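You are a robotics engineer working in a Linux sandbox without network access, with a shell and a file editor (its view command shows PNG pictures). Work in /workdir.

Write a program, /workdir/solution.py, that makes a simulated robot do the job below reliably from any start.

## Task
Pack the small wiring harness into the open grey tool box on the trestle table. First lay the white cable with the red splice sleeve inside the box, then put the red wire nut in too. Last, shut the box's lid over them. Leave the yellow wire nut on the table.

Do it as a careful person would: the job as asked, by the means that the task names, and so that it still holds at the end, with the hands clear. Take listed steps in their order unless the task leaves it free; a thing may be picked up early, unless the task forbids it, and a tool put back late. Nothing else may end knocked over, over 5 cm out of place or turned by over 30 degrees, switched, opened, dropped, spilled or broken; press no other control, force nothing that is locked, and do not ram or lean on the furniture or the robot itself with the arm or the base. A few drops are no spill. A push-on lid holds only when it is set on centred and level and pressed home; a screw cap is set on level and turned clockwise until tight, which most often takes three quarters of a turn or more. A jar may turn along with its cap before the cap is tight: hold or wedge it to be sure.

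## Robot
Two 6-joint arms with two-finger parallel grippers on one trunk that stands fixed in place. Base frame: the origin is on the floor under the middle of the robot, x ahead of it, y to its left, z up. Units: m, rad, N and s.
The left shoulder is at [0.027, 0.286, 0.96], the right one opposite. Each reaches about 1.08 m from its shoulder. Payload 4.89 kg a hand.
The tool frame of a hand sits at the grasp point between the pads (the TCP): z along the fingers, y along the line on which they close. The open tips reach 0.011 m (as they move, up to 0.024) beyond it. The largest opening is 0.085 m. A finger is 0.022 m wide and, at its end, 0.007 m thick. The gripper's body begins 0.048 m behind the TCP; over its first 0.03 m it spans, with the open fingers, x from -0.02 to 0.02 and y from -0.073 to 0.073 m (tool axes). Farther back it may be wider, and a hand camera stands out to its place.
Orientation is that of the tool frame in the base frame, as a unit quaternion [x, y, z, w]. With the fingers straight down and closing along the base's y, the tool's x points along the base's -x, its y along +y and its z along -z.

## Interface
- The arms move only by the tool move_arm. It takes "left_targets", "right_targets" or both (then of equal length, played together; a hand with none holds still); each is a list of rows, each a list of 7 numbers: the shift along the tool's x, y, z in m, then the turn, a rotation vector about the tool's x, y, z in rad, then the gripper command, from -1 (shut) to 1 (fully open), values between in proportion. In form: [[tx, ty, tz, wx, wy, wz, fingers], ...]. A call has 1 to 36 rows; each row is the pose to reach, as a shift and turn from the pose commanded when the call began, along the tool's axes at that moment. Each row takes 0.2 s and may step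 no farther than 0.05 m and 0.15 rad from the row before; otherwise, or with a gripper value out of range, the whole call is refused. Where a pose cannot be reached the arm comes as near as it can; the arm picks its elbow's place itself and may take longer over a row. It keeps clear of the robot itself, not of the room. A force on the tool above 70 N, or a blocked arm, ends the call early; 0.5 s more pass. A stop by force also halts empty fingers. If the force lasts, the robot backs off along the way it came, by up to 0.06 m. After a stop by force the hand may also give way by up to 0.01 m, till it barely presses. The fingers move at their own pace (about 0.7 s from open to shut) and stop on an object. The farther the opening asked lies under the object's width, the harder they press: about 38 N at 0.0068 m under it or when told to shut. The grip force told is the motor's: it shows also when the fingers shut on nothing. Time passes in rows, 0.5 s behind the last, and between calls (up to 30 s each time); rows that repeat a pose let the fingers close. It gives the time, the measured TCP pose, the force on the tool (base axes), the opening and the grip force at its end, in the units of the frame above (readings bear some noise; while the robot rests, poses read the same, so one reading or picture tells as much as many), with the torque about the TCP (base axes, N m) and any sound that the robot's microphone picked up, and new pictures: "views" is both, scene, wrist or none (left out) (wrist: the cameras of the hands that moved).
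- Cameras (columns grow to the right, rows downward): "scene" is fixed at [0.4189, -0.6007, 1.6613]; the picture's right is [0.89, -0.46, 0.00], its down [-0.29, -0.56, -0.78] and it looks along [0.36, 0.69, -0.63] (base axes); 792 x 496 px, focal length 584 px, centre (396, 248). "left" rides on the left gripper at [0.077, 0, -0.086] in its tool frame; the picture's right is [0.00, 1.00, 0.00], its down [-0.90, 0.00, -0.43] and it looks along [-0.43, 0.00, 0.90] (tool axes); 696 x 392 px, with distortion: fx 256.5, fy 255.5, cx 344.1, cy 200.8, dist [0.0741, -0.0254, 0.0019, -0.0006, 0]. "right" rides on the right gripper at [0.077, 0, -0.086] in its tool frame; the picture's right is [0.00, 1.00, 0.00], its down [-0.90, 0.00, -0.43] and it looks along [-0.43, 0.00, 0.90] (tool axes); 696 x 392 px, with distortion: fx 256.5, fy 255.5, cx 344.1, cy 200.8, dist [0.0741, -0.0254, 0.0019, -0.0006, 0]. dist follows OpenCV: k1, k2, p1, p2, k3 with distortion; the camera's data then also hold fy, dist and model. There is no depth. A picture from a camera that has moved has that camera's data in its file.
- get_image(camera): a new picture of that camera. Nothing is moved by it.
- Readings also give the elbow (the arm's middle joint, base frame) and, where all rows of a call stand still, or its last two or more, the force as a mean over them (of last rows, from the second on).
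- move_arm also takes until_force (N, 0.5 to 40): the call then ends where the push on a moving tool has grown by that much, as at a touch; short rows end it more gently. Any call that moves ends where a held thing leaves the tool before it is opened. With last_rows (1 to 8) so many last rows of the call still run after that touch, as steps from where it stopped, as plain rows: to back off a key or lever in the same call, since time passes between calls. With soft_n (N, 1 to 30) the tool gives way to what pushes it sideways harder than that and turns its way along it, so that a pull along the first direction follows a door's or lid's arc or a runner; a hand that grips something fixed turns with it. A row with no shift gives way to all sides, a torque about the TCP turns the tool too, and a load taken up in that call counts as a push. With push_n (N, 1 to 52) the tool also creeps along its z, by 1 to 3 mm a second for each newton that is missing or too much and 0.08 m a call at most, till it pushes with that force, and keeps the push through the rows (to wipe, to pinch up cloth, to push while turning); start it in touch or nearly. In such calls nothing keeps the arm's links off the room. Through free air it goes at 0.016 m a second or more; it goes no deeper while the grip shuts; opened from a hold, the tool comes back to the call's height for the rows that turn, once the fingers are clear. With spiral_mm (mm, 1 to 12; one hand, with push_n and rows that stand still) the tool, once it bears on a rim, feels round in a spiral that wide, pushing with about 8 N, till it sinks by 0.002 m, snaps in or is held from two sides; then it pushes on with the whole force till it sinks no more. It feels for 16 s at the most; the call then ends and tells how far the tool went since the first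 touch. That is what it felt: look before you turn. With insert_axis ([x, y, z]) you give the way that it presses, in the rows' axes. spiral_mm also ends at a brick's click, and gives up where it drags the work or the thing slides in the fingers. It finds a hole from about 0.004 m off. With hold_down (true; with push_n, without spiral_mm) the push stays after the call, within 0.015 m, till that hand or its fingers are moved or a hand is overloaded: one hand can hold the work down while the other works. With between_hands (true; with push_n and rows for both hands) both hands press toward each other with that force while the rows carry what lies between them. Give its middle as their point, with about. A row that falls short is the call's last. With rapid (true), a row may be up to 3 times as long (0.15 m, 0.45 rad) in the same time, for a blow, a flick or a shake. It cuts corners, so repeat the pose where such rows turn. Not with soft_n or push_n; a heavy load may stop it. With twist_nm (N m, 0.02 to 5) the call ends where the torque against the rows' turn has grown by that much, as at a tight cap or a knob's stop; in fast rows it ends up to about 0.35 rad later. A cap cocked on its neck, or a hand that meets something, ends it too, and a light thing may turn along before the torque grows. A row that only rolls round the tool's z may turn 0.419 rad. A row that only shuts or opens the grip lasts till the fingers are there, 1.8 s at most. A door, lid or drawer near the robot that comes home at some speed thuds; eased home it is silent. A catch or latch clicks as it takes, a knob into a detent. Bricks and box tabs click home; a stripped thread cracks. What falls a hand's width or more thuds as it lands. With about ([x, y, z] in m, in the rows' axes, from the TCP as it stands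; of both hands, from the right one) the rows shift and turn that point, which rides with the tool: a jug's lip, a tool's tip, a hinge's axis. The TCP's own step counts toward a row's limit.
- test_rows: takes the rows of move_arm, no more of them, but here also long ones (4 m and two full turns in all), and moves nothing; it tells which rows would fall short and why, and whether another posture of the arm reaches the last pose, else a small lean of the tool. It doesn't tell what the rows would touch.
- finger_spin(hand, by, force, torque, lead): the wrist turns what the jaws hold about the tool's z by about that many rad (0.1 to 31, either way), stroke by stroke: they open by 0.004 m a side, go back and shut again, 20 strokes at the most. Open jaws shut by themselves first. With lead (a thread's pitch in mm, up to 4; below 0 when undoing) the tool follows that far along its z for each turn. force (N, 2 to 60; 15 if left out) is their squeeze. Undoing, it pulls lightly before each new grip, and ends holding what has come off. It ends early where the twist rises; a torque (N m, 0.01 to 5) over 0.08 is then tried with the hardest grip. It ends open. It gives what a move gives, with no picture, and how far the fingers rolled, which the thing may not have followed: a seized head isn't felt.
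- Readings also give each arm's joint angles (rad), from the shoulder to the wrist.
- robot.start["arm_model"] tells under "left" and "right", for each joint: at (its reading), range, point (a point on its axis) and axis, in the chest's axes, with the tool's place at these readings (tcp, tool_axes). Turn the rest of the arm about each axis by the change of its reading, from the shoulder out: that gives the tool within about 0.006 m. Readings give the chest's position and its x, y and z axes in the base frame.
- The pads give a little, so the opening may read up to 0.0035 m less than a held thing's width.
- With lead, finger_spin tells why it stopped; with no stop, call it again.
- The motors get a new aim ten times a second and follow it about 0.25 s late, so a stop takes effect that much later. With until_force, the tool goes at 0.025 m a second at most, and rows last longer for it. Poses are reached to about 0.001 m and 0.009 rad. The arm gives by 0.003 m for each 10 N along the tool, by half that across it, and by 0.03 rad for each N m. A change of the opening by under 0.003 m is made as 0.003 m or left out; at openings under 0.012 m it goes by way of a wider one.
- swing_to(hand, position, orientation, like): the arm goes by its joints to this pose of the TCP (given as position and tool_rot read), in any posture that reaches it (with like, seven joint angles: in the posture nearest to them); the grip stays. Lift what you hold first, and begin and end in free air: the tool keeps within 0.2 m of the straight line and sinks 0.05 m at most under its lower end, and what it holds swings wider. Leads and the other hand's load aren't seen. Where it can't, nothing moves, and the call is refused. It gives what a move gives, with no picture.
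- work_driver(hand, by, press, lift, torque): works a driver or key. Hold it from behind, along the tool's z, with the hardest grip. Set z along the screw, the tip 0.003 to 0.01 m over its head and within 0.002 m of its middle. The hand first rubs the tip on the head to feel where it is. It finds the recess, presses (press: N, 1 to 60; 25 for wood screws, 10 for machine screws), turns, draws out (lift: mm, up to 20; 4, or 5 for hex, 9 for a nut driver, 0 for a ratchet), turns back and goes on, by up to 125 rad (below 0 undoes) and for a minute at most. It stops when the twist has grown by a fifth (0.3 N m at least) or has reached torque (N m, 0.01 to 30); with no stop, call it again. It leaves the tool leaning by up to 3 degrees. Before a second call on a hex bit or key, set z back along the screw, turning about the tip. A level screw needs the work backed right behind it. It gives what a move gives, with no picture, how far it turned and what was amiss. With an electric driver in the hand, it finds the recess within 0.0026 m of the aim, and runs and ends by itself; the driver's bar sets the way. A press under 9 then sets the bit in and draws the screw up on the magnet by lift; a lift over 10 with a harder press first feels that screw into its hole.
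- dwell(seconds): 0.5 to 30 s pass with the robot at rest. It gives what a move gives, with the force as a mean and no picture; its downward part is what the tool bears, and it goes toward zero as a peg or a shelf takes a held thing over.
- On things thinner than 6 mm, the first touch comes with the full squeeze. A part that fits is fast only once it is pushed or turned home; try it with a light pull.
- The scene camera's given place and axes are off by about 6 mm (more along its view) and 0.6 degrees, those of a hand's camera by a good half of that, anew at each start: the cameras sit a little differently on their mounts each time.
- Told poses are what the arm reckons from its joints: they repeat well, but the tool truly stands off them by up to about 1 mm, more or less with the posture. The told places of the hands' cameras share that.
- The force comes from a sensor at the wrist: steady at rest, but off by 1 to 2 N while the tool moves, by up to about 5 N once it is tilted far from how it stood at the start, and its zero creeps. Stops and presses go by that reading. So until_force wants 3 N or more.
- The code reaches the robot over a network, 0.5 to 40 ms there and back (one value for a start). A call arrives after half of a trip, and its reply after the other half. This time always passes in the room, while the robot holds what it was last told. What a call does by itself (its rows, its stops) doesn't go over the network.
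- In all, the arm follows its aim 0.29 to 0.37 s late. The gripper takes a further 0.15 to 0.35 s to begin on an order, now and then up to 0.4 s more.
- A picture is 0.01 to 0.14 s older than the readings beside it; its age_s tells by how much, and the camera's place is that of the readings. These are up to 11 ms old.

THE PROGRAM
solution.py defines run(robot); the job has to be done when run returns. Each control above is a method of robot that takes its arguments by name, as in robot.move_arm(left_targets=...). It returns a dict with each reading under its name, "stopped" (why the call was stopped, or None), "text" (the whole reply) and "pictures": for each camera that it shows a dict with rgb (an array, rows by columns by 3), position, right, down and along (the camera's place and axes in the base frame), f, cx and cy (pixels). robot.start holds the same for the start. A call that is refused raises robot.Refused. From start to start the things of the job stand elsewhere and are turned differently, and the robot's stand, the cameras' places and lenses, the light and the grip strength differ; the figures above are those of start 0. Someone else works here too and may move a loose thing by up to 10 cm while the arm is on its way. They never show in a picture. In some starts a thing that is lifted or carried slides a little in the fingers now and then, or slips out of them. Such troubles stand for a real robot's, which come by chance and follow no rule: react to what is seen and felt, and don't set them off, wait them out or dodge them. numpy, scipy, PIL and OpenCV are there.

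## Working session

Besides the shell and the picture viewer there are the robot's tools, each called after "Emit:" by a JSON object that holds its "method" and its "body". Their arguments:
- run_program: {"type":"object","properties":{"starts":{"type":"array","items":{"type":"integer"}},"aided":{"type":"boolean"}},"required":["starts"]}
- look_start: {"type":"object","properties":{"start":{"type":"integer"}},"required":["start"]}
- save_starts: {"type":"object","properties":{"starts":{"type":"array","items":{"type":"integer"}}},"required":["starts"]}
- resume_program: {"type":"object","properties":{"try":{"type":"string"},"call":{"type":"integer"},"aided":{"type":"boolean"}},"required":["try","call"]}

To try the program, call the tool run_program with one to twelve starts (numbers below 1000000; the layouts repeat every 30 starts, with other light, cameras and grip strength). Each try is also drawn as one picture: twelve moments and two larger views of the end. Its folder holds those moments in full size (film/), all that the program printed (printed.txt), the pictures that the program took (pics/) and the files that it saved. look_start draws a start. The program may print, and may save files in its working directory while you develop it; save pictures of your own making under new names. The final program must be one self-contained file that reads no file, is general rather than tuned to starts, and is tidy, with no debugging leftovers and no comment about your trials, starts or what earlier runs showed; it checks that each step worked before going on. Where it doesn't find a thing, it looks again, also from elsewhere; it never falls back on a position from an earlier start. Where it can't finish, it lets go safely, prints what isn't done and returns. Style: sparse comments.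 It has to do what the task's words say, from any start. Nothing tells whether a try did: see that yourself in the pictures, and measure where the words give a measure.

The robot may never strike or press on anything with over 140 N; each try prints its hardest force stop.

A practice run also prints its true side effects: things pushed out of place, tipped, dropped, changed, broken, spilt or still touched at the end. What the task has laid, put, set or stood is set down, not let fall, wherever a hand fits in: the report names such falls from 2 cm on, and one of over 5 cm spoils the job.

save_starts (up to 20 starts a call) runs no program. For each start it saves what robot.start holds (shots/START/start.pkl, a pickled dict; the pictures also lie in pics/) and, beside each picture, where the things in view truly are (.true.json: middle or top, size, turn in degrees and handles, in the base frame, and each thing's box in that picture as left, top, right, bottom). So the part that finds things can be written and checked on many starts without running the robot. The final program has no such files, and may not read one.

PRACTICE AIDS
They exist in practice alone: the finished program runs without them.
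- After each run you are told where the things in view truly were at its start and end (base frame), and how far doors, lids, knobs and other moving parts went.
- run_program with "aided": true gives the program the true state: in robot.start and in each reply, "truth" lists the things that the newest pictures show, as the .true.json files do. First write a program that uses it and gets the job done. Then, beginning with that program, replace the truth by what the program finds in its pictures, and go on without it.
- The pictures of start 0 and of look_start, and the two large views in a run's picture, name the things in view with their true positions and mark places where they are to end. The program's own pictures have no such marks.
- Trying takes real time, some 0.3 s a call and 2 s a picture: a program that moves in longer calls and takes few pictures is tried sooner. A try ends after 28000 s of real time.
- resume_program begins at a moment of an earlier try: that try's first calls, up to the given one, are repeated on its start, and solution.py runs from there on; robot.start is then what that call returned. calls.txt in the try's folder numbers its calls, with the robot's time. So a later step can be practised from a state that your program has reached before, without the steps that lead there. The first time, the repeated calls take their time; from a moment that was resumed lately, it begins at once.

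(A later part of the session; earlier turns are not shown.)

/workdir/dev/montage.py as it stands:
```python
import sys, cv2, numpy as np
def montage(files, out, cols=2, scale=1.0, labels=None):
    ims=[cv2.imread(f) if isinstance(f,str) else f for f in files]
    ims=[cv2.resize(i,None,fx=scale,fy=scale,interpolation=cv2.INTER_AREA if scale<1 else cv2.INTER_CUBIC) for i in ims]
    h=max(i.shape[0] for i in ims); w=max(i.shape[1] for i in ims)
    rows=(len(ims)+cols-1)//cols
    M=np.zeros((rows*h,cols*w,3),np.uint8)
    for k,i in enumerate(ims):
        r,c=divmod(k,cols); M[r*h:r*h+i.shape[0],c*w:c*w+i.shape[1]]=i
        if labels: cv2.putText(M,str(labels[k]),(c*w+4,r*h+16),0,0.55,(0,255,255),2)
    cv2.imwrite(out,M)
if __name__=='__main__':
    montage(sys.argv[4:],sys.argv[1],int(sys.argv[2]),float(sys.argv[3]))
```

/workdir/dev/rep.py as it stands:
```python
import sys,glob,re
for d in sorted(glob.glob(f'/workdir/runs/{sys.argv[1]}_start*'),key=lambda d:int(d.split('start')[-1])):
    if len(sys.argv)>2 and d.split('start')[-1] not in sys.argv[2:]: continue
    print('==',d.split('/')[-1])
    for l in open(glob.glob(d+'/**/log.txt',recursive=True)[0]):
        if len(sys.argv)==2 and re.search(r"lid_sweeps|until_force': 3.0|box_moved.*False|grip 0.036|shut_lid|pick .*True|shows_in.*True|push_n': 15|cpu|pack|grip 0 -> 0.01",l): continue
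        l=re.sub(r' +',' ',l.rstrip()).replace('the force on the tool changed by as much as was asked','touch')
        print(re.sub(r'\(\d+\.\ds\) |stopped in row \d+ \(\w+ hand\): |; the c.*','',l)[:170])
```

```bash
cd /workdir; cat src/g_findred.py
```

```text
def redness(log):
    return log[..., 0] - log[..., 1] - 0.7 * np.abs(log[..., 1] - log[..., 2])


def yellowness(log):
    return log[..., 1] - log[..., 2] - 0.2 - np.maximum(np.abs(log[..., 0] - log[..., 1] - 0.3) - 0.1, 0)


def red_near(view, points, reach):
    """Whether a picture shows red within some distance of each point."""
    offsets = np.column_stack(grid(*[np.linspace(-reach, reach, 5)] * 2)) @ view.axes[:2]
    return (redness(view.colours(points[:, None] + offsets)) > 0.38).any(1)


class Patch:
    """A connected patch of one colour in a picture."""

    def __init__(self, view, pixels, peak):
        self.view, self.pixels, self.peak = view, pixels, peak
        self.middle = pixels.mean(0)
        self.ray = view.ray(self.middle)

    def place(self, z):
        return self.view.at_height(self.middle, z)

    def area(self, z):
        """The area that it turns to the camera if it lies at this height."""
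        return len(self.pixels) * self.view.scale(self.place(z)) ** 2 * (self.ray @ self.view.axes[2])

    def shape(self, z):
        """Its long axis, length and width on a level plane."""
        spreads, axes = np.linalg.eigh(np.cov(self.view.at_height(self.pixels, z)[:, :2].T))
        width, length = np.sqrt(12 * np.maximum(spreads, 0))
        return np.r_[axes[:, 1], 0], length, width

    def alone(self, z, on_wood):
        """The share of its outline that borders on a plain ground."""
        reach = max(2.0, 0.004 / self.view.scale(self.place(z)))
        spokes = heading(np.linspace(0, 2 * np.pi, 24, endpoint=False))[:, :2]
        rim = self.pixels[(self.pixels @ spokes.T).argmax(0)]
        ring = self.view.index(rim + (reach + 1) * spokes)
        around, own = self.view.log[ring], np.median(self.view.log[self.view.index(self.pixels)], 0)
        wood = np.clip((around[:, 1] - own[1]) / 0.35, 0, 1) * (around[:, 0] > around[:, 2] + 0.03) if on_wood else 1
        return (self.view.clear[ring] * (redness(around) < 0.25) * wood).mean()

    def white_ends(self, z):
        """How much whiter than its sides the line of its long axis is, beyond each end."""
        axis, ends = self.shape(z)[0], []
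        for s in (-1, 1):
            line = self.place(z) + s * np.linspace(0.038, 0.078, 10)[:, None] * axis
            middle, left, right = (self.view.colours(line + d * np.cross(UP, axis))[:, 2] for d in (0, 0.014, -0.014))
            ends.append(np.median(middle - np.maximum(left, right)))
        return ends


def patches(view, measure=redness):
    value = measure(view.log)
    labels, _ = ndimage.label(value > 0.38, np.ones((3, 3)))
    found = []
    for number, window in enumerate(ndimage.find_objects(labels), 1):
        inside = labels[window] == number
        if inside.sum() >= 5 and value[window][inside].max() > 0.52:
            pixels = (np.argwhere(inside) + [window[0].start, window[1].start])[:, ::-1].astype(float)
            patch = Patch(view, pixels, float(value[window][inside].max()))
            if patch.ray[2] < -0.25 and view.clear[view.index(patch.middle)]:
                found.append(patch)
    return found


def within(value, low, high, slack):
    """1 inside a range, fading to 0 at `slack` outside it."""
    return float(np.clip(1 - max(low - value, value - high, 0) / slack, 0, 1))


class Item:
    """A thing to pack. Its red mark shows `mark` above what it lies on; `gaps` are the openings that hold it."""

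    mark, opening = 0.007, 0.036

    @classmethod
    def line(cls, centre, axis):
        return centre + np.arange(-cls.half_length, cls.half_length + 0.001, 0.01)[:, None] * axis

    @classmethod
    def fits(cls, gap):
        return cls.gaps[0] < gap < cls.gaps[1]


class Cable(Item):
    name, half_length, height, gaps = "the cable", 0.08, 0.011, (0.004, 0.02)

    @staticmethod
    def rate(patch, z, on_wood):
        _, length, width = patch.shape(z)
        return (within(length, 0.044, 0.056, 0.03) * within(width, 0.013, 0.023, 0.008)
                * within(max(patch.white_ends(z)), 0.25, 9, 0.22) * within(patch.peak, 0.8, 9, 0.4))


class Nut(Item):
    name, half_length, height, gaps = "the red wire nut", 0.0, 0.026, (0.004, 0.03)

    @staticmethod
    def rate(patch, z, on_wood):
        _, length, width = patch.shape(z)
        return (within(patch.area(z), 1.2e-4, 3.6e-4, 1.2e-4) * within(length, 0, 0.038, 0.012) * within(width, 0.008, 0.018, 0.005)
                * within(patch.peak, 0.8, 9, 0.4) * within(patch.alone(z, on_wood), 0.75, 1, 0.6))


Sighting = namedtuple("Sighting", "rating place patch")


def sightings(item, view, box):
    """The patches of a picture that may be the item."""
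    found = []
    for patch in patches(view):
        inside = box.holds(patch.place(TABLE + 0.013))
        z = TABLE + item.mark + Box.FLOOR * inside
        rating = item.rate(patch, z, not inside)
        if rating > 0.05:
            found.append(Sighting(rating, patch.place(z), patch))
    return found


def best_near(item, view, box, point, reach):
    """The likeliest sighting whose line of sight passes near a point, or None."""
    def miss(sighting):
        return np.linalg.norm(np.cross(point - view.eye, sighting.patch.ray)) / reach

    near = [sighting for sighting in sightings(item, view, box) if sighting.rating > 0.2 and miss(sighting) < 1]
    return max(near, key=lambda sighting: sighting.rating / (1 + miss(sighting)), default=None)


def triangulate(marks, height=None):
    """The point that the patches show, the camera's shift on its mount, and the worst miss."""
    across = [np.eye(3) - np.outer(patch.ray, patch.ray) for patch in marks]
    rows = np.array([a @ np.hstack([np.eye(3), -patch.view.axes.T]) for a, patch in zip(across, marks)])
    sides = np.array([a @ patch.view.eye for a, patch in zip(across, marks)])
    trust = np.array([0, 0, 0.3 if height else 0, 0.15, 0.15, 0.15])
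    fit = np.linalg.lstsq(np.vstack([*rows, np.diag(trust)]), np.r_[sides.ravel(), trust * [0, 0, height or 0, 0, 0, 0]], rcond=None)[0]
    return fit[:3], fit[3:], np.linalg.norm(rows @ fit - sides, axis=1).max()


class Target:
    """An item as measured from close by, with the outlines of what stands around it."""

    def __init__(self, item, marks, box):
        self.item = item
        self.centre, self.mount, self.miss = triangulate(marks)
        self.ground = TABLE + Box.FLOOR * box.holds(self.centre)
        if abs(self.centre[2] - self.ground) < 0.024:
            self.centre, self.mount, _ = triangulate(marks, self.ground + item.mark)
        else:
            self.ground = self.centre[2] - item.mark
        self.axis = marks[0].shape(self.centre[2])[0]
        self.clutter = np.zeros((0, 3))

    def offset(self, points):
        """Level vectors from the item's middle line."""
        d = (points - self.centre) * [1, 1, 0]
        along = np.clip(d @ self.axis, -self.item.half_length, self.item.half_length)
        return d - along[..., None] * self.axis

    def shows_in(self, view):
        """Whether the item's red is still where it was measured."""
        top = np.r_[self.centre[:2], self.ground + self.item.height - 0.005]
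        along = np.array([-0.15, 0.15]) * self.item.half_length
        return red_near(view, top + np.outer(along, self.axis), 0.006).all()

    def survey(self, views):
        shift = self.mount @ views[0].axes
        points = relief(views, self.centre)
        red, points = red_near(views[0], points, 0.004), points + shift
        heights = points[:, 2] - self.ground
        own = (np.linalg.norm(self.offset(points), axis=1) < 0.012 + 0.006 * red) & (heights < self.item.height + 0.004)
        points = points[~own & (heights > 0.008)]
        long = spatial.cKDTree(points[:, :2]).query_ball_point(points[:, :2], 0.018, return_length=True) >= 24
        edges = points[long | (points[:, 2] > self.ground + 0.016)]
        edges[:, 2] = np.maximum(edges[:, 2], self.ground + 0.035)
        # Seen from the item, what lies just beyond an edge is taken to be solid too.
        tops = [edges + depth * unit(self.offset(edges)) for depth in (0, 0.006, 0.012)]
        for patch in patches(views[0], yellowness):
            if 0.4e-4 < patch.area(self.centre[2]) < 5e-4:
                rim = patch.place(TABLE + 0.012) + shift + 0.018 * heading(np.linspace(0, 2 * np.pi, 24))
                tops.append(rim + 0.02 * UP)
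        self.clutter = np.concatenate(tops)
```

```bash
cd /workdir; cat src/h_job.py; cat dev/trace.py
```

```text
class Job:
    def __init__(self, robot):
        self.robot, self.plan = robot, Planner()
        self.arms = [Arm(robot, name) for name in ("left", "right")]
        self.seen = {Cable: [], Nut: []}  # picture by picture, the rated places where an item may be
        self.packed = np.zeros((0, 3))  # points over what lies in the box
        self.vacated = self.held = None

    def look(self, arm=None):
        camera = arm.name if arm else "scene"
        view = View(self.robot.get_image(camera=camera)["pictures"][camera], arm)
        if self.plan.box:
            self.note(view)
        return view

    def note(self, view):
        for item, seen in self.seen.items():
            seen.append([(rating, place) for rating, place, _ in sightings(item, view, self.plan.box)
                         if min(np.linalg.norm((place - arm.base)[:2]) for arm in self.arms) < 1.12])

    def go(self, arm, goals, hand):
        """Move to the first of the poses to which there is a clear path; returns that pose, or None."""
        for goal in goals[:8]:
            path = self.plan.route(arm, goal, hand)
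            if path:
                stopped = arm.move(*path)
                return None if stopped or np.linalg.norm(arm.p - goal[0]) > 0.01 else goal
        return None

    def park(self, arm):
        rest = np.array([0.35, 0.38 * arm.side, 1.28]), frame(-UP, [-1, 0, 0])
        if np.linalg.norm(arm.p - rest[0]) > 0.02:
            self.go(arm, [rest], hand_balls(arm.gap))

    def use(self, arm):
        self.park(self.arms[arm is self.arms[0]])

    def nearest_arms(self, place):
        return self.arms if place[1] > -0.15 else self.arms[::-1]

    def find_box(self):
        """Look from high above with each camera both ways up, from new places as long as the box is in doubt."""
        views = [View(self.robot.start["pictures"][arm.name], arm) for arm in self.arms]
        for x, y, slant in ((0.58, 0.2, 0.36), (0.66, 0.3, 0.3), (0.45, 0.15, 0.5)):
            for way, arm in itertools.product((-1, 1), self.arms):
                R = frame([slant, 0, -1], [way, 0, 0]) @ turn([0, CAMERA_PITCH, 0])
                arm.move((np.array([x, y * arm.side, 1.34]) - R @ CAMERA, R))
                views.append(self.look(arm))
            scene = self.look()
            fits = search_box(views[-4:] + [scene])
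            box, score = fits[0]
            if score > max([0.24] + [rival for other, rival in fits if box.apart(other) > 0.07]) + 0.03:
                self.plan.box = mean_fit(views[-4:], box)
                for view in views + [scene]:
                    self.note(view)
                return
        raise Failed("the tool box was not found")

    def box_moved(self, arm):
        """Look whether the box still stands where it did, and follow it if not."""
        views, known = [self.look(arm), self.look()], self.plan.box
        nearby = known.pose + 0.003 * np.column_stack(grid(range(-5, 6), range(-5, 6), (-5, 0, 5)))
        stays = box_score(views, known, nearby, 1.0).max()
        for box, score in search_box(views, known.origin[:2], (0.14, 0.14)):
            if score > max(stays + 0.06, 0.27) and 0.035 < box.apart(known) < 0.25:
                self.packed = box.world(known.local(self.packed))
                self.plan.box = box
                return True
        return False

    def look_at(self, place, used):
        """Bring a hand's camera over a place, away from the eyes used before; returns the arm and its viewpoints."""
        hand = hand_balls(FULL_GAP)
        for arm in self.nearest_arms(place):
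            viewpoints = self.plan.viewpoints(arm, place, hand)
            fresh = [(p, R) for p, R in viewpoints if all(np.linalg.norm((p + R @ CAMERA - eye)[:2]) > 0.04 for eye in used)]
            if fresh:
                self.use(arm)
                arm.opening = FULL_GAP
                if self.go(arm, fresh, hand):
                    used.append(arm.p + arm.R @ CAMERA)
                    return arm, viewpoints
        return None, []

    def measure(self, item, arm, viewpoints, first, disturbed):
        """Measure a sighting from several sides; returns the target if it proves to be the item."""
        p, R, views = arm.p, arm.R, [first.patch.view]
        for shift in ([0.04, 0, 0], [0, 0.04, 0], [-0.04, 0, 0], [0, -0.04, 0]):
            arm.move((p + shift, R))
            views.append(self.look(arm))
        # Seen with the hand turned about, the error of the camera's mount changes sides and cancels.
        turned = sorted(viewpoints[:600], key=lambda pose: round(max(pose[1][:, 1] @ R[:, 1], -0.4), 1))
        extra = [self.look(arm)] if self.go(arm, turned, hand_balls(FULL_GAP)) else []
        seen = list(filter(None, (best_near(item, view, self.plan.box, first.place, 0.025) for view in views + extra)))
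        if len(seen) < 4:
            return None
        target = Target(item, [sighting.patch for sighting in seen], self.plan.box)
        rating = np.mean([sighting.rating for sighting in seen])
        # Something red above the table is part of another thing, unless the item may have landed there.
        plausible = rating > 0.3 if abs(target.ground - TABLE) < 0.01 else disturbed and rating > 0.85 and target.ground > TABLE
        if not plausible or target.miss > 0.004:
            return None
        target.survey(views)
        return target

    def likely_places(self, item):
        """Places where the item seemed to be, weighted by how many pictures agree and how new they are."""
        seen = self.seen[item]
        for age, found in enumerate(reversed(seen)):
            for rating, place in found:
                support = sum(max([r for r, other in view if np.linalg.norm(other - place) < 0.035], default=0) for view in seen)
                yield rating * np.sqrt(support) * 0.95 ** age, place

    def locate(self, item, hint):
        """Examine the likeliest places first, then the rest of the table and the box."""
        sweep = [np.array([x, y, TABLE]) for x in (0.45, 0.7, 0.95) for y in (-0.4, -0.1, 0.15, 0.4)]
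        sweep += list(self.plan.box.world([[-0.1, 0, 0], [0.1, 0, 0]]))
        visited, eyes = [], []
        for _ in range(32):
            last = visited[-1] if visited else self.arms[0].p
            places = [(0.1 - 0.03 * np.linalg.norm(place - last), place) for place in sweep] + list(self.likely_places(item))
            places += [] if hint is None else [(9, hint)]
            visits = [sum(np.linalg.norm((place - old)[:2]) < 0.035 for old in visited) for _, place in places]
            visited.append(places[np.argmax([weight * 0.02 ** count for (weight, _), count in zip(places, visits)])][1])
            arm, viewpoints = self.look_at(visited[-1], eyes)
            first = arm and best_near(item, self.look(arm), self.plan.box, visited[-1], 0.045)
            target = first and self.measure(item, arm, viewpoints, first, hint is not None)
            if target:
                return target
        raise Failed(item.name + " was not found")

    def site(self, relay):
        """The spots to set an item down on, and points over what lies around them."""
        return self.vacated if relay else (self.plan.box.floor(), self.packed)

    def choose_hold(self, target, relay):
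        holds = []
        for arm in self.nearest_arms(target.centre):
            if all(hold.cost > 0.025 for hold in holds):
                holds += filter(None, [self.plan.handling(arm, target, self.site(relay))])
        return min(holds, key=lambda hold: hold.cost, default=None)

    @staticmethod
    def lower(arm, p, R, force=6.0):
        """Approach a low pose with a guard on the force, the last centimetre slowly; returns why it stopped short."""
        slow = p + 0.012 * unit(arm.p - p)
        return (arm.move((slow, R), step=0.02, ease=False, until_force=force)
                or arm.move((p, R), step=0.0015, ease=False, until_force=4.0))

    def pick(self, target, hold):
        """Grasp and lift the item; returns whether it is in the hand."""
        item, arm, (p, R) = target.item, hold.arm, hold.grasp
        top = self.plan.above(p, R)
        self.use(arm)
        arm.opening = item.opening
        self.plan.tried += list(finger_tips(p, R, item.opening))
        if not self.go(arm, [(top, R)], hand_balls(arm.gap)):
            return False
        if (not arm.move((p - 0.055 * R[:, 2], R), step=0.02, ease=False, until_force=6.0) and target.shows_in(self.look(arm))
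                and not self.lower(arm, p, R) and target.shows_in(self.look(arm))):
            arm.grip(0)
            if item.fits(arm.gap):
                self.held = hold
            else:
                arm.grip(item.opening)
        arm.move((top, R), step=0.02)
        if self.held and not item.fits(arm.gap):
            self.held = None
            arm.move((top, R), step=0.02)
        return bool(self.held)

    def set_down(self, arm, item, seat):
        """Lower the held item until it bears on something, and let go if that is at the seat's level."""
        top = arm.p
        for force in (6.0, 12.0):
            self.lower(arm, seat.p + 0.002 * seat.R[:, 2], seat.R, force)
            if arm.p[2] < seat.p[2] + 0.012 or not item.fits(arm.gap):
                self.held = None
                arm.grip(item.opening)
                break
        arm.move((top, seat.R), step=0.02)

    def place(self, target, hold, relay):
        """Carry the item to a seat and set it down; returns the seat, or None if the item slipped on the way."""
        item, arm = target.item, hold.arm
        for attempt in range(5):
            seats = self.plan.seats(arm, target, hold.grasp, hold.hand, self.site(relay))[attempt:]
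            tops = [(self.plan.above(seat.p, seat.R), seat.R) for seat in seats]
            top = self.go(arm, tops, hold.hand)
            if not item.fits(arm.gap):
                self.held = None
                return None
            if not self.box_moved(arm) and top:
                seat = next(seat for seat, other in zip(seats, tops) if other is top)
                self.set_down(arm, item, seat)
                if not self.held:
                    return seat
        raise Failed(item.name + " could not be set down")

    def pack(self, item):
        hint = None
        for _ in range(10):
            target = self.locate(item, hint)
            hint, axis = target.centre, target.axis
            if self.plan.box.holds(hint) and target.ground < TABLE + 0.02:
                break
            # Where no hand can do it all, one hand brings the item to where the last one lay.
            hold = self.choose_hold(target, False)
            relay = bool(self.vacated and not hold)
            hold = hold or relay and self.choose_hold(target, True)
            self.seen[item].clear()
            if hold and self.pick(target, hold):
                seat = self.place(target, hold, relay)
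                hint = seat.centre if seat else np.r_[hold.arm.p[:2], TABLE]
                self.seen[item].clear()
                seen = seat and best_near(item, self.look(hold.arm), self.plan.box, hint, 0.04)
                if seen and self.plan.box.holds(seen.place):
                    hint, axis = seen.place, seat.axis
                    self.vacated = np.array([[*target.centre[:2], target.ground]]), target.clutter
                    break
        else:
            raise Failed(item.name + " could not be picked up")
        self.packed = np.vstack([self.packed, item.line(hint, axis) + 0.015 * UP])

    @staticmethod
    def lid_height(arm):
        """Feel for the lid under the finger tips; returns how far it stands above shut, or None."""
        shut = TABLE + Box.HINGE[2] + Box.LID_DEPTH + lowest_tip(arm.R, 0)
        if not arm.shift((shut - 0.012 - arm.p[2]) * UP, step=0.0015, ease=False, until_force=3.0):
            return None
        return arm.p[2] - shut

    def latch(self, arm):
        """Press the lid onto its catch, harder each time, until it stays down."""
        height = self.lid_height(arm)
        for force in (15.0, 28.0, 40.0, 52.0):
            if height is None:
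                break
            arm.send(np.zeros((8, 6)), push_n=force)
            arm.shift(0.02 * UP)
            height = self.lid_height(arm)
            if height is not None and height < 0.003:
                return True
        return False

    def reach_behind_lid(self):
        """Bring the shut fingers of one hand behind the lid; returns the arm and the poses of its sweep."""
        sweeps = [(cost, poses, arm) for arm in self.arms for cost, poses in self.plan.lid_sweeps(arm)[:4]]
        for _, poses, arm in sorted(sweeps, key=lambda sweep: sweep[0]):
            self.use(arm)
            arm.opening = 0
            if self.go(arm, poses[:1], hand_balls(0)):
                return arm, poses[1:]
        raise Failed("the lid is out of reach")

    def shut_lid(self):
        for _ in range(4):
            arm, poses = self.reach_behind_lid()
            if self.box_moved(arm):
                continue
            shut = (not arm.move(poses[0], step=0.02, until_force=6.0)
                    and not arm.move(*poses[1:], step=0.03, ease=False, until_force=20.0) and self.latch(arm))
            arm.shift(-0.07 * arm.R[:, 2])
            if shut:
                return
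            self.park(arm)
        raise Failed("the lid could not be shut")

    def finish(self):
        """Put back whatever is still held, and draw the hands clear."""
        if self.held:
            arm, (p, R) = self.held.arm, self.held.grasp
            self.go(arm, [(self.plan.above(p, R), R)], self.held.hand)
            top, R = arm.p, arm.R
            self.lower(arm, top + (p[2] - top[2]) / R[2, 2] * R[:, 2], R)
            arm.grip(Item.opening)
            arm.move((top, R), step=0.02)
        for arm in self.arms:
            self.park(arm)


def run(robot):
    job = Job(robot)
    steps = [("find the tool box", job.find_box), ("lay the cable in the box", lambda: job.pack(Cable)),
             ("put the red wire nut in", lambda: job.pack(Nut)), ("shut the lid", job.shut_lid)]
    try:
        while steps:
            steps[0][1]()
            steps.pop(0)
    except (Failed, robot.Refused) as error:
        print(f"Not done: {', '.join(name for name, _ in steps)} ({error})")
    job.finish()


# ---- development tracing (not part of the final program) ----
import time as _time, pickle as _pickle
np.set_printoptions(precision=4, suppress=True, linewidth=200)
_S = {'truth': {}, 'depth': 0, 'robot': None, 't': 0}
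def _note(reply):
    _S['t'] = reply.get('t', _S['t'])
    first = {}
    for t in reply.get('truth', []) or []: first.setdefault(t['name'], t)
    _S['truth'].update(first)
_LOG = open('log.txt', 'w')
def _log(*a): print(f"[{_S['t']:6.1f}]", '  ' * _S['depth'], *a, flush=True, file=_LOG)
class _Spy:
    def __init__(s, r): s.r, s.start, s.Refused = r, r.start, r.Refused; _note(r.start)
    def __getattr__(s, n):
        def call(**k):
            reply = getattr(s.r, n)(**k); _note(reply)
            if n == 'move_arm':
                side = 'left' if 'left_targets' in k else 'right'
                extra = {a: b for a, b in k.items() if 'targets' not in a and a != 'views'}
                short = [l for l in reply['text'].splitlines() if 'short' in l or 'reach' in l]
                if reply['stopped'] or short or 'push_n' in extra: _log('.', side, extra, np.array(reply[side + '_position']), 'F', np.round(reply[side + '_wrist_force'], 1), 'gap', reply[side + '_finger_gap'], str(reply['stopped'])[:90], short)
            for l in reply['text'].splitlines():
                if l.startswith('heard'): _log('!!', l)
            return reply
        return call
def _wrap(cls, name, show):
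    f = getattr(cls, name)
    def g(*a, **k):
        _S['depth'] += 1; t0 = _time.process_time()
        try: r = f(*a, **k)
        finally: _S['depth'] -= 1
        _log(name, f'({_time.process_time() - t0:.1f}s)', show(r, *a, **k)); return r
    setattr(cls, name, g)
def _true(item): return _S['truth'].get('wire nut' if item is Nut else 'sleeved cable splice')
def _boxerr(box):
    b = _S['truth'].get('tool box'); s = f'{box.pose[:2]} {np.degrees(box.pose[2]):.1f}'
    return s + (f" err {(box.pose[:2] - b['centre'][:2]) * 1000} {(np.degrees(box.pose[2]) - b['yaw'] + 180) % 360 - 180:.1f}" if b else '')
def _meas(r, job, item, arm, vp, first, dist):
    if not r: return f'{item.name} at {first.place} rating {first.rating:.2f}: none'
    t, tr = r, _true(item)
    return f"{item.name} {t.centre} r {first.rating:.2f} yaw {np.degrees(np.arctan2(t.axis[1], t.axis[0])):.0f} ground {t.ground:.3f} miss {t.miss * 1000:.1f} pts {len(t.clutter)}" + (f" ERR {((t.centre - tr['centre']) * 1000).round(1)}" if tr else '')
def _lean(R): return f'z {R[:, 2].round(2)} y {R[:, 1].round(2)}'
_wrap(Job, 'find_box', lambda r, j: _boxerr(j.plan.box))
_wrap(Job, 'box_moved', lambda r, j, v: f'{r} ' + _boxerr(j.plan.box))
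_wrap(Job, 'measure', _meas)
_wrap(Job, 'look_at', lambda r, j, place, used: f'{place} {r[0] and r[0].name} {len(r[1])}')
_wrap(Target, 'shows_in', lambda r, *a: r)
_wrap(Planner, 'handling', lambda r, pl, arm, *a: arm.name + (f' {r.grasp[0]} {_lean(r.grasp[1])} cost {r.cost * 1000:.1f}' if r else ' none'))
_wrap(Job, 'pick', lambda r, j, t, h: f'{r} {h.arm.name} gap {h.arm.gap}')
_wrap(Job, 'set_down', lambda r, j, arm, item, seat: f'{not j.held} local {j.plan.box.local(seat.p)} {_lean(seat.R)} cost {seat.cost * 1000:.1f}')
_wrap(Job, 'pack', lambda r, j, item: f'{item.name} {j.plan.box.local(j.packed[-1 if item is Nut else -9])}')
_wrap(Job, 'lid_height', lambda r, *a: r and round(r, 4))
Job.lid_height = staticmethod(Job.lid_height)
_wrap(Planner, 'lid_sweeps', lambda r, pl, arm: f'{arm.name} {len(r)} ' + (f'cost {r[0][0]:.4f} {pl.box.local(r[0][1][-1][0])} {_lean(r[0][1][0][1])}' if r else ''))
_wrap(Job, 'shut_lid', lambda r, *a: '')
_grip = Arm.grip
def _g(s, o):
    r = _grip(s, o); _log('grip', o, '->', s.gap, s.p); return r
Arm.grip = _g
_go = Job.go
def _goo(s, arm, goals, hand):
    r = _go(s, arm, goals, hand)
    if r is None: _log('go FAILED', arm.name, len(goals), arm.p, goals[0][0] if goals else '')
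    return r
Job.go = _goo
_run = run
def run(robot): _run(_Spy(robot)); _log('cpu', round(_time.process_time(), 1))
```

```bash
cd /workdir; cat dev/data.py; cat dev/brief.py; ls dev; python3 dev/rep.py 014 135; python3 dev/rep.py 015 143
```

```text
import pickle,glob,json,numpy as np,cv2,sys
sys.path.insert(0,'/workdir/dev')
from montage import montage
STARTS=[60, 62, 63, 67, 69, 71, 73, 76, 80, 85, 87, 89]
def load(i): return pickle.load(open(glob.glob(f'/workdir/runs/006_start{i}/**/data.pkl',recursive=True)[0],'rb'))
def truth(i):
    T={}
    for t in json.load(open(f'/workdir/shots/{i%30}/pics/000_scene.true.json'))['things']: T.setdefault(t['name'],t)
    return T
def bgr(p): return np.ascontiguousarray(p['rgb'][:,:,::-1])
def lib(*parts):
    g={}
    for f in parts or sorted(glob.glob('/workdir/src/*.py')): exec(compile(open(f).read(),f,'exec'),g)
    return g
class FakeArm:
    def __init__(s,p,gap=0.085):
        ax=np.array([p['right'],p['down'],p['along']]); a=np.arcsin(0.43)
        Rc=np.array([[0,1,0],[-np.cos(a),0,-np.sin(a)],[-np.sin(a),0,np.cos(a)]])
        s.R=ax.T@Rc; s.p=np.array(p['position'])-s.R@[0.077,0,-0.086]; s.gap=gap
def mkview(g,c,p,gap=0.085): return g['View'](p,None if c=='scene' else FakeArm(p,gap))
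def topview(g,v,centre,radius=0.17,cell=0.0008,z=0.775):
    n=int(2*radius/cell); im=g['warp'](v.rgb*(0.5+0.5*v.clear[...,None]).astype(np.float32),v.plane(np.array([centre[0]-radius,centre[1]-radius,z]),[cell,0,0],[0,cell,0]),(n,n))
    return np.ascontiguousarray(np.clip(im*110/np.median(im[im>0]),0,255).astype(np.uint8)[:,:,::-1])
def drawpts(im,P,centre,radius=0.17,cell=0.0008):
    col=cv2.applyColorMap(np.clip((P[:,2]-0.775)/0.1*255,0,255).astype(np.uint8)[:,None],cv2.COLORMAP_JET)[:,0]
    for q,c in zip(P,col): cv2.circle(im,(int((q[0]-centre[0]+radius)/cell),int((q[1]-centre[1]+radius)/cell)),1,tuple(map(int,c)),-1)
def pics(run):
    out=[]
    for f in sorted(glob.glob(f'/workdir/runs/{run}/pics/*.png'),key=lambda f:(int(f.split('/')[-1].split('_')[0]),f)):
        p=json.load(open(f[:-4]+'.json')); p['rgb']=cv2.imread(f)[:,:,::-1]; n,c=f.split('/')[-1][:-4].split('_'); out.append((int(n),c,p))
    return out
def stereo_sets(run):
    """runs of five wrist pictures with one orientation, plus the next picture"""
    P=[q for q in pics(run) if q[1]!='scene']; S=[]; i=0
    while i+4<len(P):
        e=[np.array(q[2]['position']) for q in P[i:i+5]]
        if np.abs(np.array(e[1:])-e[0]-[[.04,0,0],[0,.04,0],[-.04,0,0],[0,-.04,0]]).max()<0.006: S.append(P[i:i+6]); i+=5
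        else: i+=1
    return S
import sys,glob,re
for run in sys.argv[1:]:
  for d in sorted(glob.glob(f'/workdir/runs/{run}_start*'),key=lambda d:int(d.split('start')[-1])):
    out=[]; looks=0
    for l in open(glob.glob(d+'/**/log.txt',recursive=True)[0]):
        l=re.sub(r' +',' ',l.rstrip()); t=l[1:l.index(']')].strip().split('.')[0]; nums=lambda s:np_(s)
        m=re.search
        if 'find_box' in l: out.append('box'+(str([round(float(x)) for x in m(r'err \[(.*?)\]',l).group(1).split()]) if 'err' in l else ''))
        elif 'look_at' in l: out.append('L' if 'None' not in l else 'l')
        elif 'measure' in l: out.append('m-none' if 'none' in l else ('C' if 'cable' in l else 'N')+(m(r'ground (\S+)',l).group(1) if 'ground 0.775' not in l else ''))
        elif 'handling' in l: out.append(l.split(') ')[1][0]+('-' if 'none' in l else m(r'cost (\d+)',l).group(1)))
        elif 'left the tool' in l: out.append(f'SLIP@{t}z'+m(r'\] ?F',l).string.split('] F')[0].split()[-1][:4])
        elif 'shows_in' in l and 'False' in l: out.append(f'GONE@{t}')
        elif 'thud' in l: out.append('thud')
        elif 'click' in l: out.append('click')
        elif 'heard' in l: out.append(l[l.index('heard'):])
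        elif ' . ' in l and 'until_force' in l and "3.0" not in l.split('}')[0]:
            gap=float(m(r'gap (\S+)',l).group(1)); f=m(r"': (\d+)",l).group(1)
            if gap>0.03 or gap<0.002 or f!='4': out.append(f'TOUCH{f}@{t}')
        elif ' . ' in l and 'push_n' not in l and 'until_force' not in l: out.append('STOP '+l[-80:])
        elif 'push_n' in l and '15.0' not in l: out.append('press+')
        elif 'grip 0 ->' in l: out.append('g'+str(round(1000*float(m(r'-> (\S+)',l).group(1)))))
        elif 'set_down' in l: out.append('set' if 'True' in l else 'NOSET')
        elif 'box_moved' in l and 'True' in l: out.append('BOXMOVED')
        elif 'go FAILED' in l: out.append('nogo')
        elif ' pack ' in l: out.append('|')
        elif 'shut_lid' in l: out.append('shut')
        elif 'HOOK' in l: out.append(l[l.index('HOOK'):])
    print(d.split('/')[-1],' '.join(out),open(d+'/printed.txt').read().strip()[:200] if glob.glob(d+'/printed.txt') else '')
base.py
brief.py
collect.py
data.py
e1.py
fake.py
kin.py
lay.py
montage.py
rep.py
sets.py
t1.py
t_box.py
t_box2.py
t_box3.py
t_box4.py
t_env.py
t_feat.py
t_grasp.py
t_hand.py
t_hard.py
t_mc.py
t_near.py
t_plan.py
t_plan2.py
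t_rate.py
t_rate2.py
t_red.py
t_rel2.py
t_relief.py
t_seat.py
t_tri.py
t_wire.py
t_yel.py
tab.py
trace.py
== 014_start135
[ 18.4] find_box [ 0.7395 -0.1985] 270.3 err [-0.4547 1.5283] 0.3
[ 35.6] look_at [0.7593 0.2955 0.782 ] left 2391
[ 47.3] measure the cable [0.7529 0.3075 0.7829] r 1.00 yaw 88 ground 0.775 miss 0.5 pts 99 ERR [-1.1 0.5 2.9]
[ 47.3] handling left [0.7529 0.3075 0.801 ] z [ 0. 0. -1.] y [-1. 0.03 0. ] cost 2.4
[ 58.9] shows_in True
[ 63.6] shows_in True
[ 65.9] grip 0 -> 0.0121 [0.7533 0.3073 0.8011]
[ 68.9] pick True left gap 0.0121
[ 73.4] box_moved False [ 0.7395 -0.1985] 270.3 err [-0.4547 1.5283] 0.3
[ 86.5] grip 0.036 -> 0.0361 [ 0.7395 -0.1232 0.8053]
[ 89.5] set_down True local [-0.075 -0. 0.03 ] z [ 0. 0. -1.] y [-0.87 0.5 0. ] cost 1.8
[ 89.5] pack the cable [-0.0702 0.0028 0.026 ]
[ 94.8] look_at [1.0184 0.1137 0.782 ] left 428
[ 111.0] measure the red wire nut [1.0089 0.1267 0.7827] r 1.00 yaw 153 ground 0.775 miss 0.7 pts 6222 ERR [ 0.9 -0.3 -5.3]
[ 111.0] handling left [1.0034 0.1317 0.8033] z [ 0.25 -0.23 -0.94] y [0.67 0.74 0. ] cost 21.2
[ 122.0] shows_in True
[ 126.7] shows_in False
[ 130.0] pick False left gap 0.0356
[ 136.2] look_at [1.0089 0.1267 0.7827] left 454
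[ 151.9] measure the red wire nut [1.0075 0.127 0.7827] r 1.00 yaw 159 ground 0.775 miss 0.5 pts 6795 ERR [-0.5 -0. -5.3]
[ 151.9] handling left [1.0048 0.1327 0.8071] z [ 0.25 -0.28 -0.93] y [ 0.41 0.9 -0.16] cost 29.9
[ 151.9] handling right none
[ 163.9] shows_in True
[ 168.8] shows_in False
[ 172.1] pick False left gap 0.0363
[ 177.7] look_at [1.0075 0.127 0.7827] left 457
[ 193.4] measure the red wire nut [1.0077 0.1269 0.7827] r 1.00 yaw 160 ground 0.775 miss 0.8 pts 6612 ERR [-0.3 -0.1 -5.3]
[ 193.4] handling left [1.0047 0.128 0.8033] z [ 0.32 -0.12 -0.94] y [0.34 0.94 0. ] cost 28.9
[ 193.4] handling right none
[ 205.6] shows_in True
[ 210.4] shows_in False
[ 213.7] pick False left gap 0.0367
[ 219.3] look_at [1.0077 0.1269 0.7827] left 457
[ 235.0] measure the red wire nut [1.0076 0.1269 0.7829] r 1.00 yaw 158 ground 0.775 miss 0.7 pts 6420 ERR [-0.4 -0.1 -5.1]
[ 235.0] handling left [1.0014 0.1278 0.8071] z [ 0.35 -0.16 -0.93] y [0.74 0.66 0.16] cost 29.9
[ 235.0] handling right none
[ 246.4] shows_in True
[ 251.1] shows_in True
[ 253.1] grip 0 -> 0.0143 [1.0004 0.125 0.808 ]
[ 256.4] pick True left gap 0.0128
[ 261.0] box_moved False [ 0.7395 -0.1985] 270.3 err [-0.4547 1.5283] 0.3
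[ 271.0] . left {'until_force': 4.0} [ 0.7401 -0.2417 0.8167] F [-0.8 -0.3 2.3] gap 0.0128 touch
[ 273.3] grip 0.036 -> 0.0356 [ 0.7401 -0.2416 0.8168]
[ 276.3] set_down True local [ 0.0452 -0.0003 0.0354] z [ 0.02 -0.35 -0.94] y [1. 0.06 0. ] cost 2.6
[ 276.3] pack the red wire nut [ 0.0622 -0.0063 0.026 ]
[ 276.3] lid_sweeps left 0
[ 276.3] lid_sweeps right 14 cost 0.0079 [-0.05 -0.0609 0.2439] z [ 0.45 0.13 -0.88] y [ 0. -0.99 -0.15]
[ 291.1] box_moved False [ 0.7395 -0.1985] 270.3 err [-0.4547 1.5283] 0.3
[ 316.4] . right {'until_force': 3.0} [ 0.6786 -0.148 0.9857] F [ 0.3 -0.7 1.7] gap 0.0 touch; the []
[ 316.4] lid_height 0.0072
[ 318.7] . right {'push_n': 15.0} [ 0.6767 -0.1476 0.9785] F [-7.5 -2.6 13.4] gap 0.0 None []
[ 318.7] !! heard: click
[ 322.6] . right {'until_force': 3.0} [ 0.6783 -0.148 0.9787] F [ 0.3 -0.2 1.6] gap 0.0 touch; the []
[ 322.6] lid_height 0.0002
[ 324.2] shut_lid (2.4s)
[ 331.7] cpu 25.2
== 015_start143
[ 19.4] find_box [ 0.736 -0.1482] 270.5 err [-3.9676 1.8055] 0.5
[ 35.4] look_at [0.6944 0.3546 0.782 ] left 2620
[ 46.9] measure the cable [0.6984 0.3594 0.7827] r 1.00 yaw 100 ground 0.775 miss 0.6 pts 87 ERR [-1.6 0.4 2.7]
[ 46.9] handling left [0.6984 0.3594 0.801 ] z [ 0. 0. -1.] y [0.99 0.17 0. ] cost 2.5
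[ 56.0] shows_in True
[ 60.6] shows_in False
[ 63.7] pick False left gap 0.0355
[ 66.2] look_at [0.6984 0.3594 0.7827] left 2611
[ 68.1] look_at [0.7724 0.3643 0.782 ] left 2121
[ 79.6] measure the cable [0.7725 0.362 0.7829] r 1.00 yaw 100 ground 0.775 miss 0.7 pts 1041 ERR [-1.5 -0. 2.9]
[ 79.6] handling left [0.7725 0.362 0.801 ] z [ 0. 0. -1.] y [0.98 0.18 0. ] cost 2.5
[ 91.0] shows_in True
[ 95.6] shows_in True
[ 97.9] grip 0 -> 0.0122 [0.7726 0.3622 0.8011]
[ 100.9] pick True left gap 0.0122
[ 102.6] . left {} [0.7636 0.2234 0.9771] F [ 0.1 -1. 0.6] gap 0.0 the held thing left the tool
[ 102.6] !! heard: thud
[ 102.6] go FAILED left 356 [0.7636 0.2234 0.9771] [ 0.7356 -0.0982 0.975 ]
[ 104.8] look_at [0.7636 0.2234 0.775 ] left 2373
[ 106.7] look_at [0.7677 0.294 0.782 ] left 2304
[ 118.3] measure the cable [0.767 0.2898 0.7826] r 1.00 yaw 93 ground 0.775 miss 0.6 pts 1440 ERR [-1. 0.8 2.6]
[ 118.3] handling left [0.767 0.2898 0.801 ] z [ 0. 0. -1.] y [1. 0.05 0. ] cost 2.2
[ 129.3] shows_in True
[ 133.9] shows_in True
[ 136.2] grip 0 -> 0.0122 [0.7669 0.29 0.801 ]
[ 139.2] pick True left gap 0.0122
[ 143.4] box_moved True [ 0.728 -0.1875] 269.4 err [-11.9676 -37.4945] -0.6
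[ 146.4] box_moved False [ 0.728 -0.1875] 269.4 err [-11.9676 -37.4945] -0.6
[ 158.8] grip 0.036 -> 0.0358 [ 0.7285 -0.1373 0.8033]
[ 161.8] set_down True local [-0.05 -0. 0.03] z [ 0. 0. -1.] y [ 0.96 -0.27 0. ] cost 1.9
[ 161.8] pack the cable [-0.0523 -0.0002 0.026 ]
[ 172.7] look_at [1.0279 0.2742 0.782 ] left 528
[ 187.8] measure the red wire nut [1.0369 0.3036 0.7826] r 1.00 yaw -174 ground 0.775 miss 0.6 pts 7602 ERR [-1.1 0.6 -5.4]
[ 187.8] handling left [1.0328 0.2988 0.8071] z [ 0.32 0.21 -0.93] y [-0.16 0.97 0.16] cost 15.8
[ 201.3] shows_in True
[ 206.1] shows_in True
[ 208.4] grip 0 -> 0.0141 [1.0332 0.299 0.8078]
[ 211.6] pick True left gap 0.0141
[ 217.1] box_moved False [ 0.728 -0.1875] 269.4 err [-11.9676 -37.4945] -0.6
[ 227.6] . left {'until_force': 4.0} [ 0.7268 -0.2569 0.8129] F [ 0.2 -0.2 1.3] gap 0.0141 touch
[ 229.8] grip 0.036 -> 0.0358 [ 0.7268 -0.2569 0.813 ]
[ 232.9] set_down True local [ 0.0701 -0.0003 0.0358] z [ 0.02 -0.35 -0.94] y [1. 0.05 0. ] cost 3.9
[ 232.9] pack the red wire nut [ 0.0772 -0.0019 0.026 ]
[ 232.9] lid_sweeps left 0
[ 232.9] lid_sweeps right 16 cost 0.0060 [ 0.05 -0.0609 0.2439] z [ 0.37 0.07 -0.93] y [ 0.26 -0.97 0.03]
[ 246.8] box_moved False [ 0.728 -0.1875] 269.4 err [-11.9676 -37.4945] -0.6
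[ 272.3] . right {'until_force': 3.0} [ 0.6665 -0.2361 0.9855] F [0.3 0.1 1.1] gap 0.0 touch; the []
[ 272.3] lid_height 0.0069
[ 274.6] . right {'push_n': 15.0} [ 0.6647 -0.2361 0.9783] F [-7.8 0.3 14.2] gap 0.0 None []
[ 274.6] !! heard: click
[ 278.2] . right {'until_force': 3.0} [ 0.6661 -0.2365 0.9781] F [-0.1 -1. 0.6] gap 0.0 touch; the []
[ 278.2] lid_height -0.0005
[ 279.9] shut_lid (3.1s)
[ 286.3] cpu 24.0
```

```bash
cd /workdir; ls runs/014_start135/pics | grep png | tr '\n' ' '; echo; ls runs/015_start143/pics | grep png | tr '\n' ' '; cat dev/montage.py; python3 - <<'E'
import cv2,numpy as np
ims=[cv2.imread(f'runs/014_start135/pics/{n}_left.png') for n in ('069','093','117','144')]
print([None if i is None else i.shape for i in ims])
cv2.imwrite('view/a.png',np.vstack([np.hstack(ims[:2]),np.hstack(ims[2:])]))
E
```

```text
000_left.png 000_right.png 000_scene.png 002_left.png 004_right.png 007_left.png 010_right.png 011_scene.png 015_left.png 017_left.png 020_left.png 022_left.png 024_left.png 027_left.png 032_left.png 035_left.png 041_left.png 042_scene.png 049_left.png 052_left.png 054_left.png 056_left.png 059_left.png 061_left.png 065_left.png 069_left.png 073_left.png 077_left.png 079_left.png 081_left.png 083_left.png 085_left.png 089_left.png 093_left.png 097_left.png 100_left.png 103_left.png 105_left.png 107_left.png 109_left.png 113_left.png 117_left.png 121_left.png 124_left.png 126_left.png 129_left.png 131_left.png 133_left.png 137_left.png 140_left.png 144_left.png 148_left.png 149_scene.png 155_left.png 159_right.png 160_scene.png 
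000_left.png 000_right.png 000_scene.png 002_left.png 005_right.png 008_left.png 011_right.png 012_scene.png 016_left.png 018_left.png 021_left.png 023_left.png 025_left.png 028_left.png 032_left.png 035_left.png 039_left.png 041_left.png 044_left.png 046_left.png 048_left.png 050_left.png 053_left.png 058_left.png 061_left.png 068_left.png 070_left.png 072_left.png 074_left.png 077_left.png 079_left.png 082_left.png 086_left.png 089_left.png 095_left.png 096_scene.png 098_left.png 099_scene.png 105_left.png 109_left.png 111_left.png 113_left.png 116_left.png 118_left.png 122_left.png 126_left.png 129_left.png 134_left.png 135_scene.png 141_left.png 145_right.png 146_scene.png import sys, cv2, numpy as np
def montage(files, out, cols=2, scale=1.0, labels=None):
    ims=[cv2.imread(f) if isinstance(f,str) else f for f in files]
    ims=[cv2.resize(i,None,fx=scale,fy=scale,interpolation=cv2.INTER_AREA if scale<1 else cv2.INTER_CUBIC) for i in ims]
    h=max(i.shape[0] for i in ims); w=max(i.shape[1] for i in ims)
    rows=(len(ims)+cols-1)//cols
    M=np.zeros((rows*h,cols*w,3),np.uint8)
    for k,i in enumerate(ims):
        r,c=divmod(k,cols); M[r*h:r*h+i.shape[0],c*w:c*w+i.shape[1]]=i
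        if labels: cv2.putText(M,str(labels[k]),(c*w+4,r*h+16),0,0.55,(0,255,255),2)
    cv2.imwrite(out,M)
if __name__=='__main__':
    montage(sys.argv[4:],sys.argv[1],int(sys.argv[2]),float(sys.argv[3]))
[(392, 696, 3), (392, 696, 3), (392, 696, 3), (392, 696, 3)]
```

View /workdir/view/a.png

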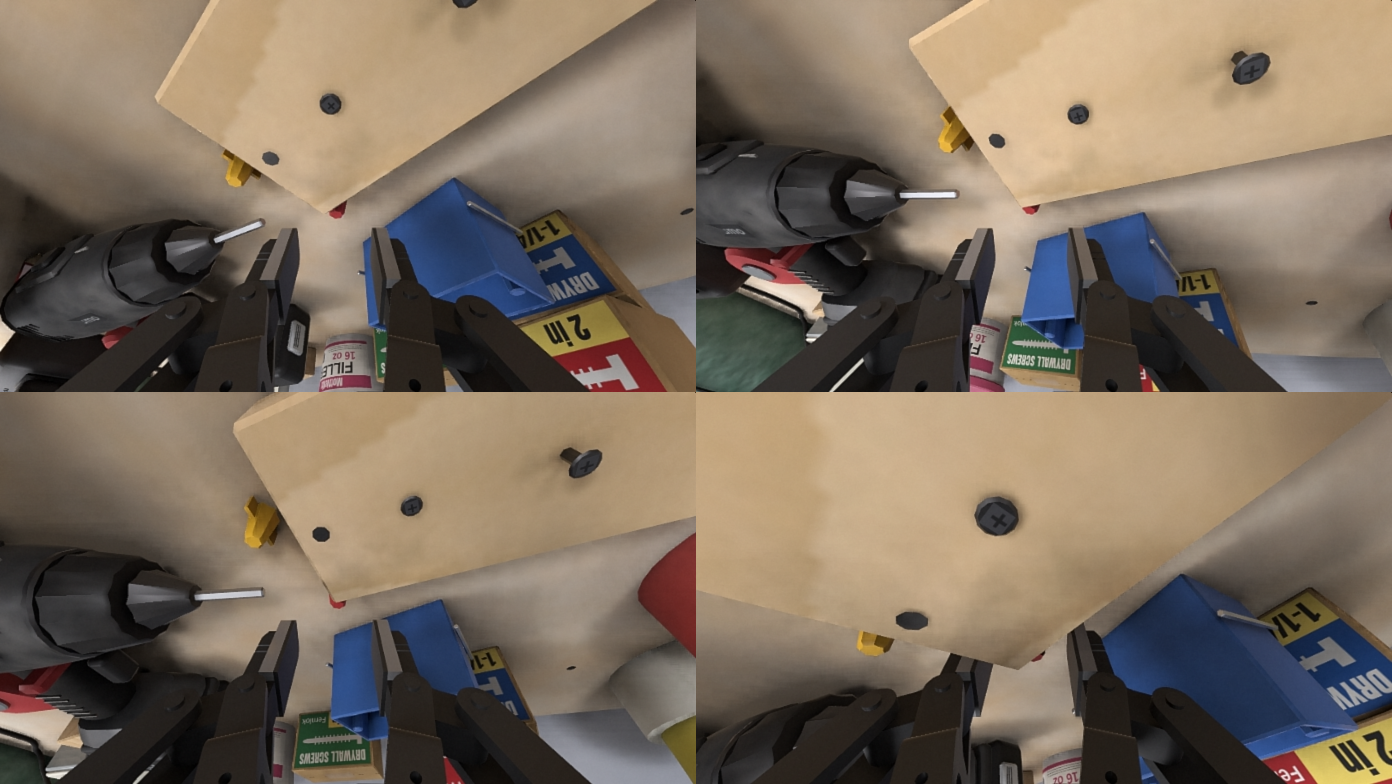

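```bash
cd /workdir; cat dev/t_box4.py; cat dev/lay.py | head -30; ls runs | tr '\n' ' '; grep -h "box_moved" runs/01[2-5]*/*/log.txt runs/01[2-5]*/log.txt 2>/dev/null | grep -c . ; python3 - <<'E'
import cv2,numpy as np
a=cv2.imread('runs/015_start143/pics/095_left.png'); b=cv2.imread('runs/015_start143/pics/096_scene.png')
a=cv2.copyMakeBorder(a,0,104,0,0,0)
cv2.imwrite('view/a.png',np.hstack([a,b]))
E
```

```text
from data import *
from lay import alltruth
import time
g=lib(); np.set_printoptions(precision=1,suppress=True,linewidth=220)
def err(pose,b): return np.r_[(pose[:2]-b['centre'][:2])*1000,(np.degrees(pose[2])-b['yaw']+180)%360-180]
for i in [90, 93, 97, 101, 104, 106, 110, 111, 114, 117, 62, 73]:
    P=pics(f'011_start{i}'); b=alltruth(i)['tool box']; t0=time.time()
    V=[mkview(g,c,p) for n,c,p in P if n>0]; F=g['search_box'](V); box,score=F[0]
    print(i,round(score,2),round(max(r for o,r in F if box.apart(o)>0.07),2),err(g['mean_fit'](V[:4],box).pose,b),round(time.time()-t0,1))
from data import *
def alltruth(i):
    T={}
    for c in ('scene','left','right'):
        for t in json.load(open(f'/workdir/shots/{i%30}/pics/000_{c}.true.json'))['things']: T.setdefault(t['name'],t)
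    return T
if __name__=='__main__':
  for i in range(30):
    T=alltruth(i); b,c,n=T['tool box'],T['sleeved cable splice'],T['wire nut']
    print(f"{i:2d} box {b['centre'][:2]} {b['yaw']:.0f} | cable {c['centre'][:2]} {c['yaw']:.0f} | nut {n['centre'][:2]} {n['yaw']:.0f}")
003_start1 004_start2 005_start2 006_start60 006_start62 006_start63 006_start67 006_start69 006_start71 006_start73 006_start76 006_start80 006_start85 006_start87 006_start89 007_start1 007_start2 008_start1 008_start2 009_start101 009_start104 009_start106 009_start110 009_start111 009_start114 009_start117 009_start90 009_start93 009_start97 010_start117 011_start101 011_start104 011_start106 011_start110 011_start111 011_start114 011_start117 011_start62 011_start73 011_start90 011_start93 011_start97 012_start110 012_start111 012_start97 013_start124 013_start125 013_start126 013_start128 013_start129 013_start130 014_start132 014_start133 014_start135 014_start137 014_start138 014_start139 015_start142 015_start143 015_start145 015_start146 015_start148 015_start149 64
```

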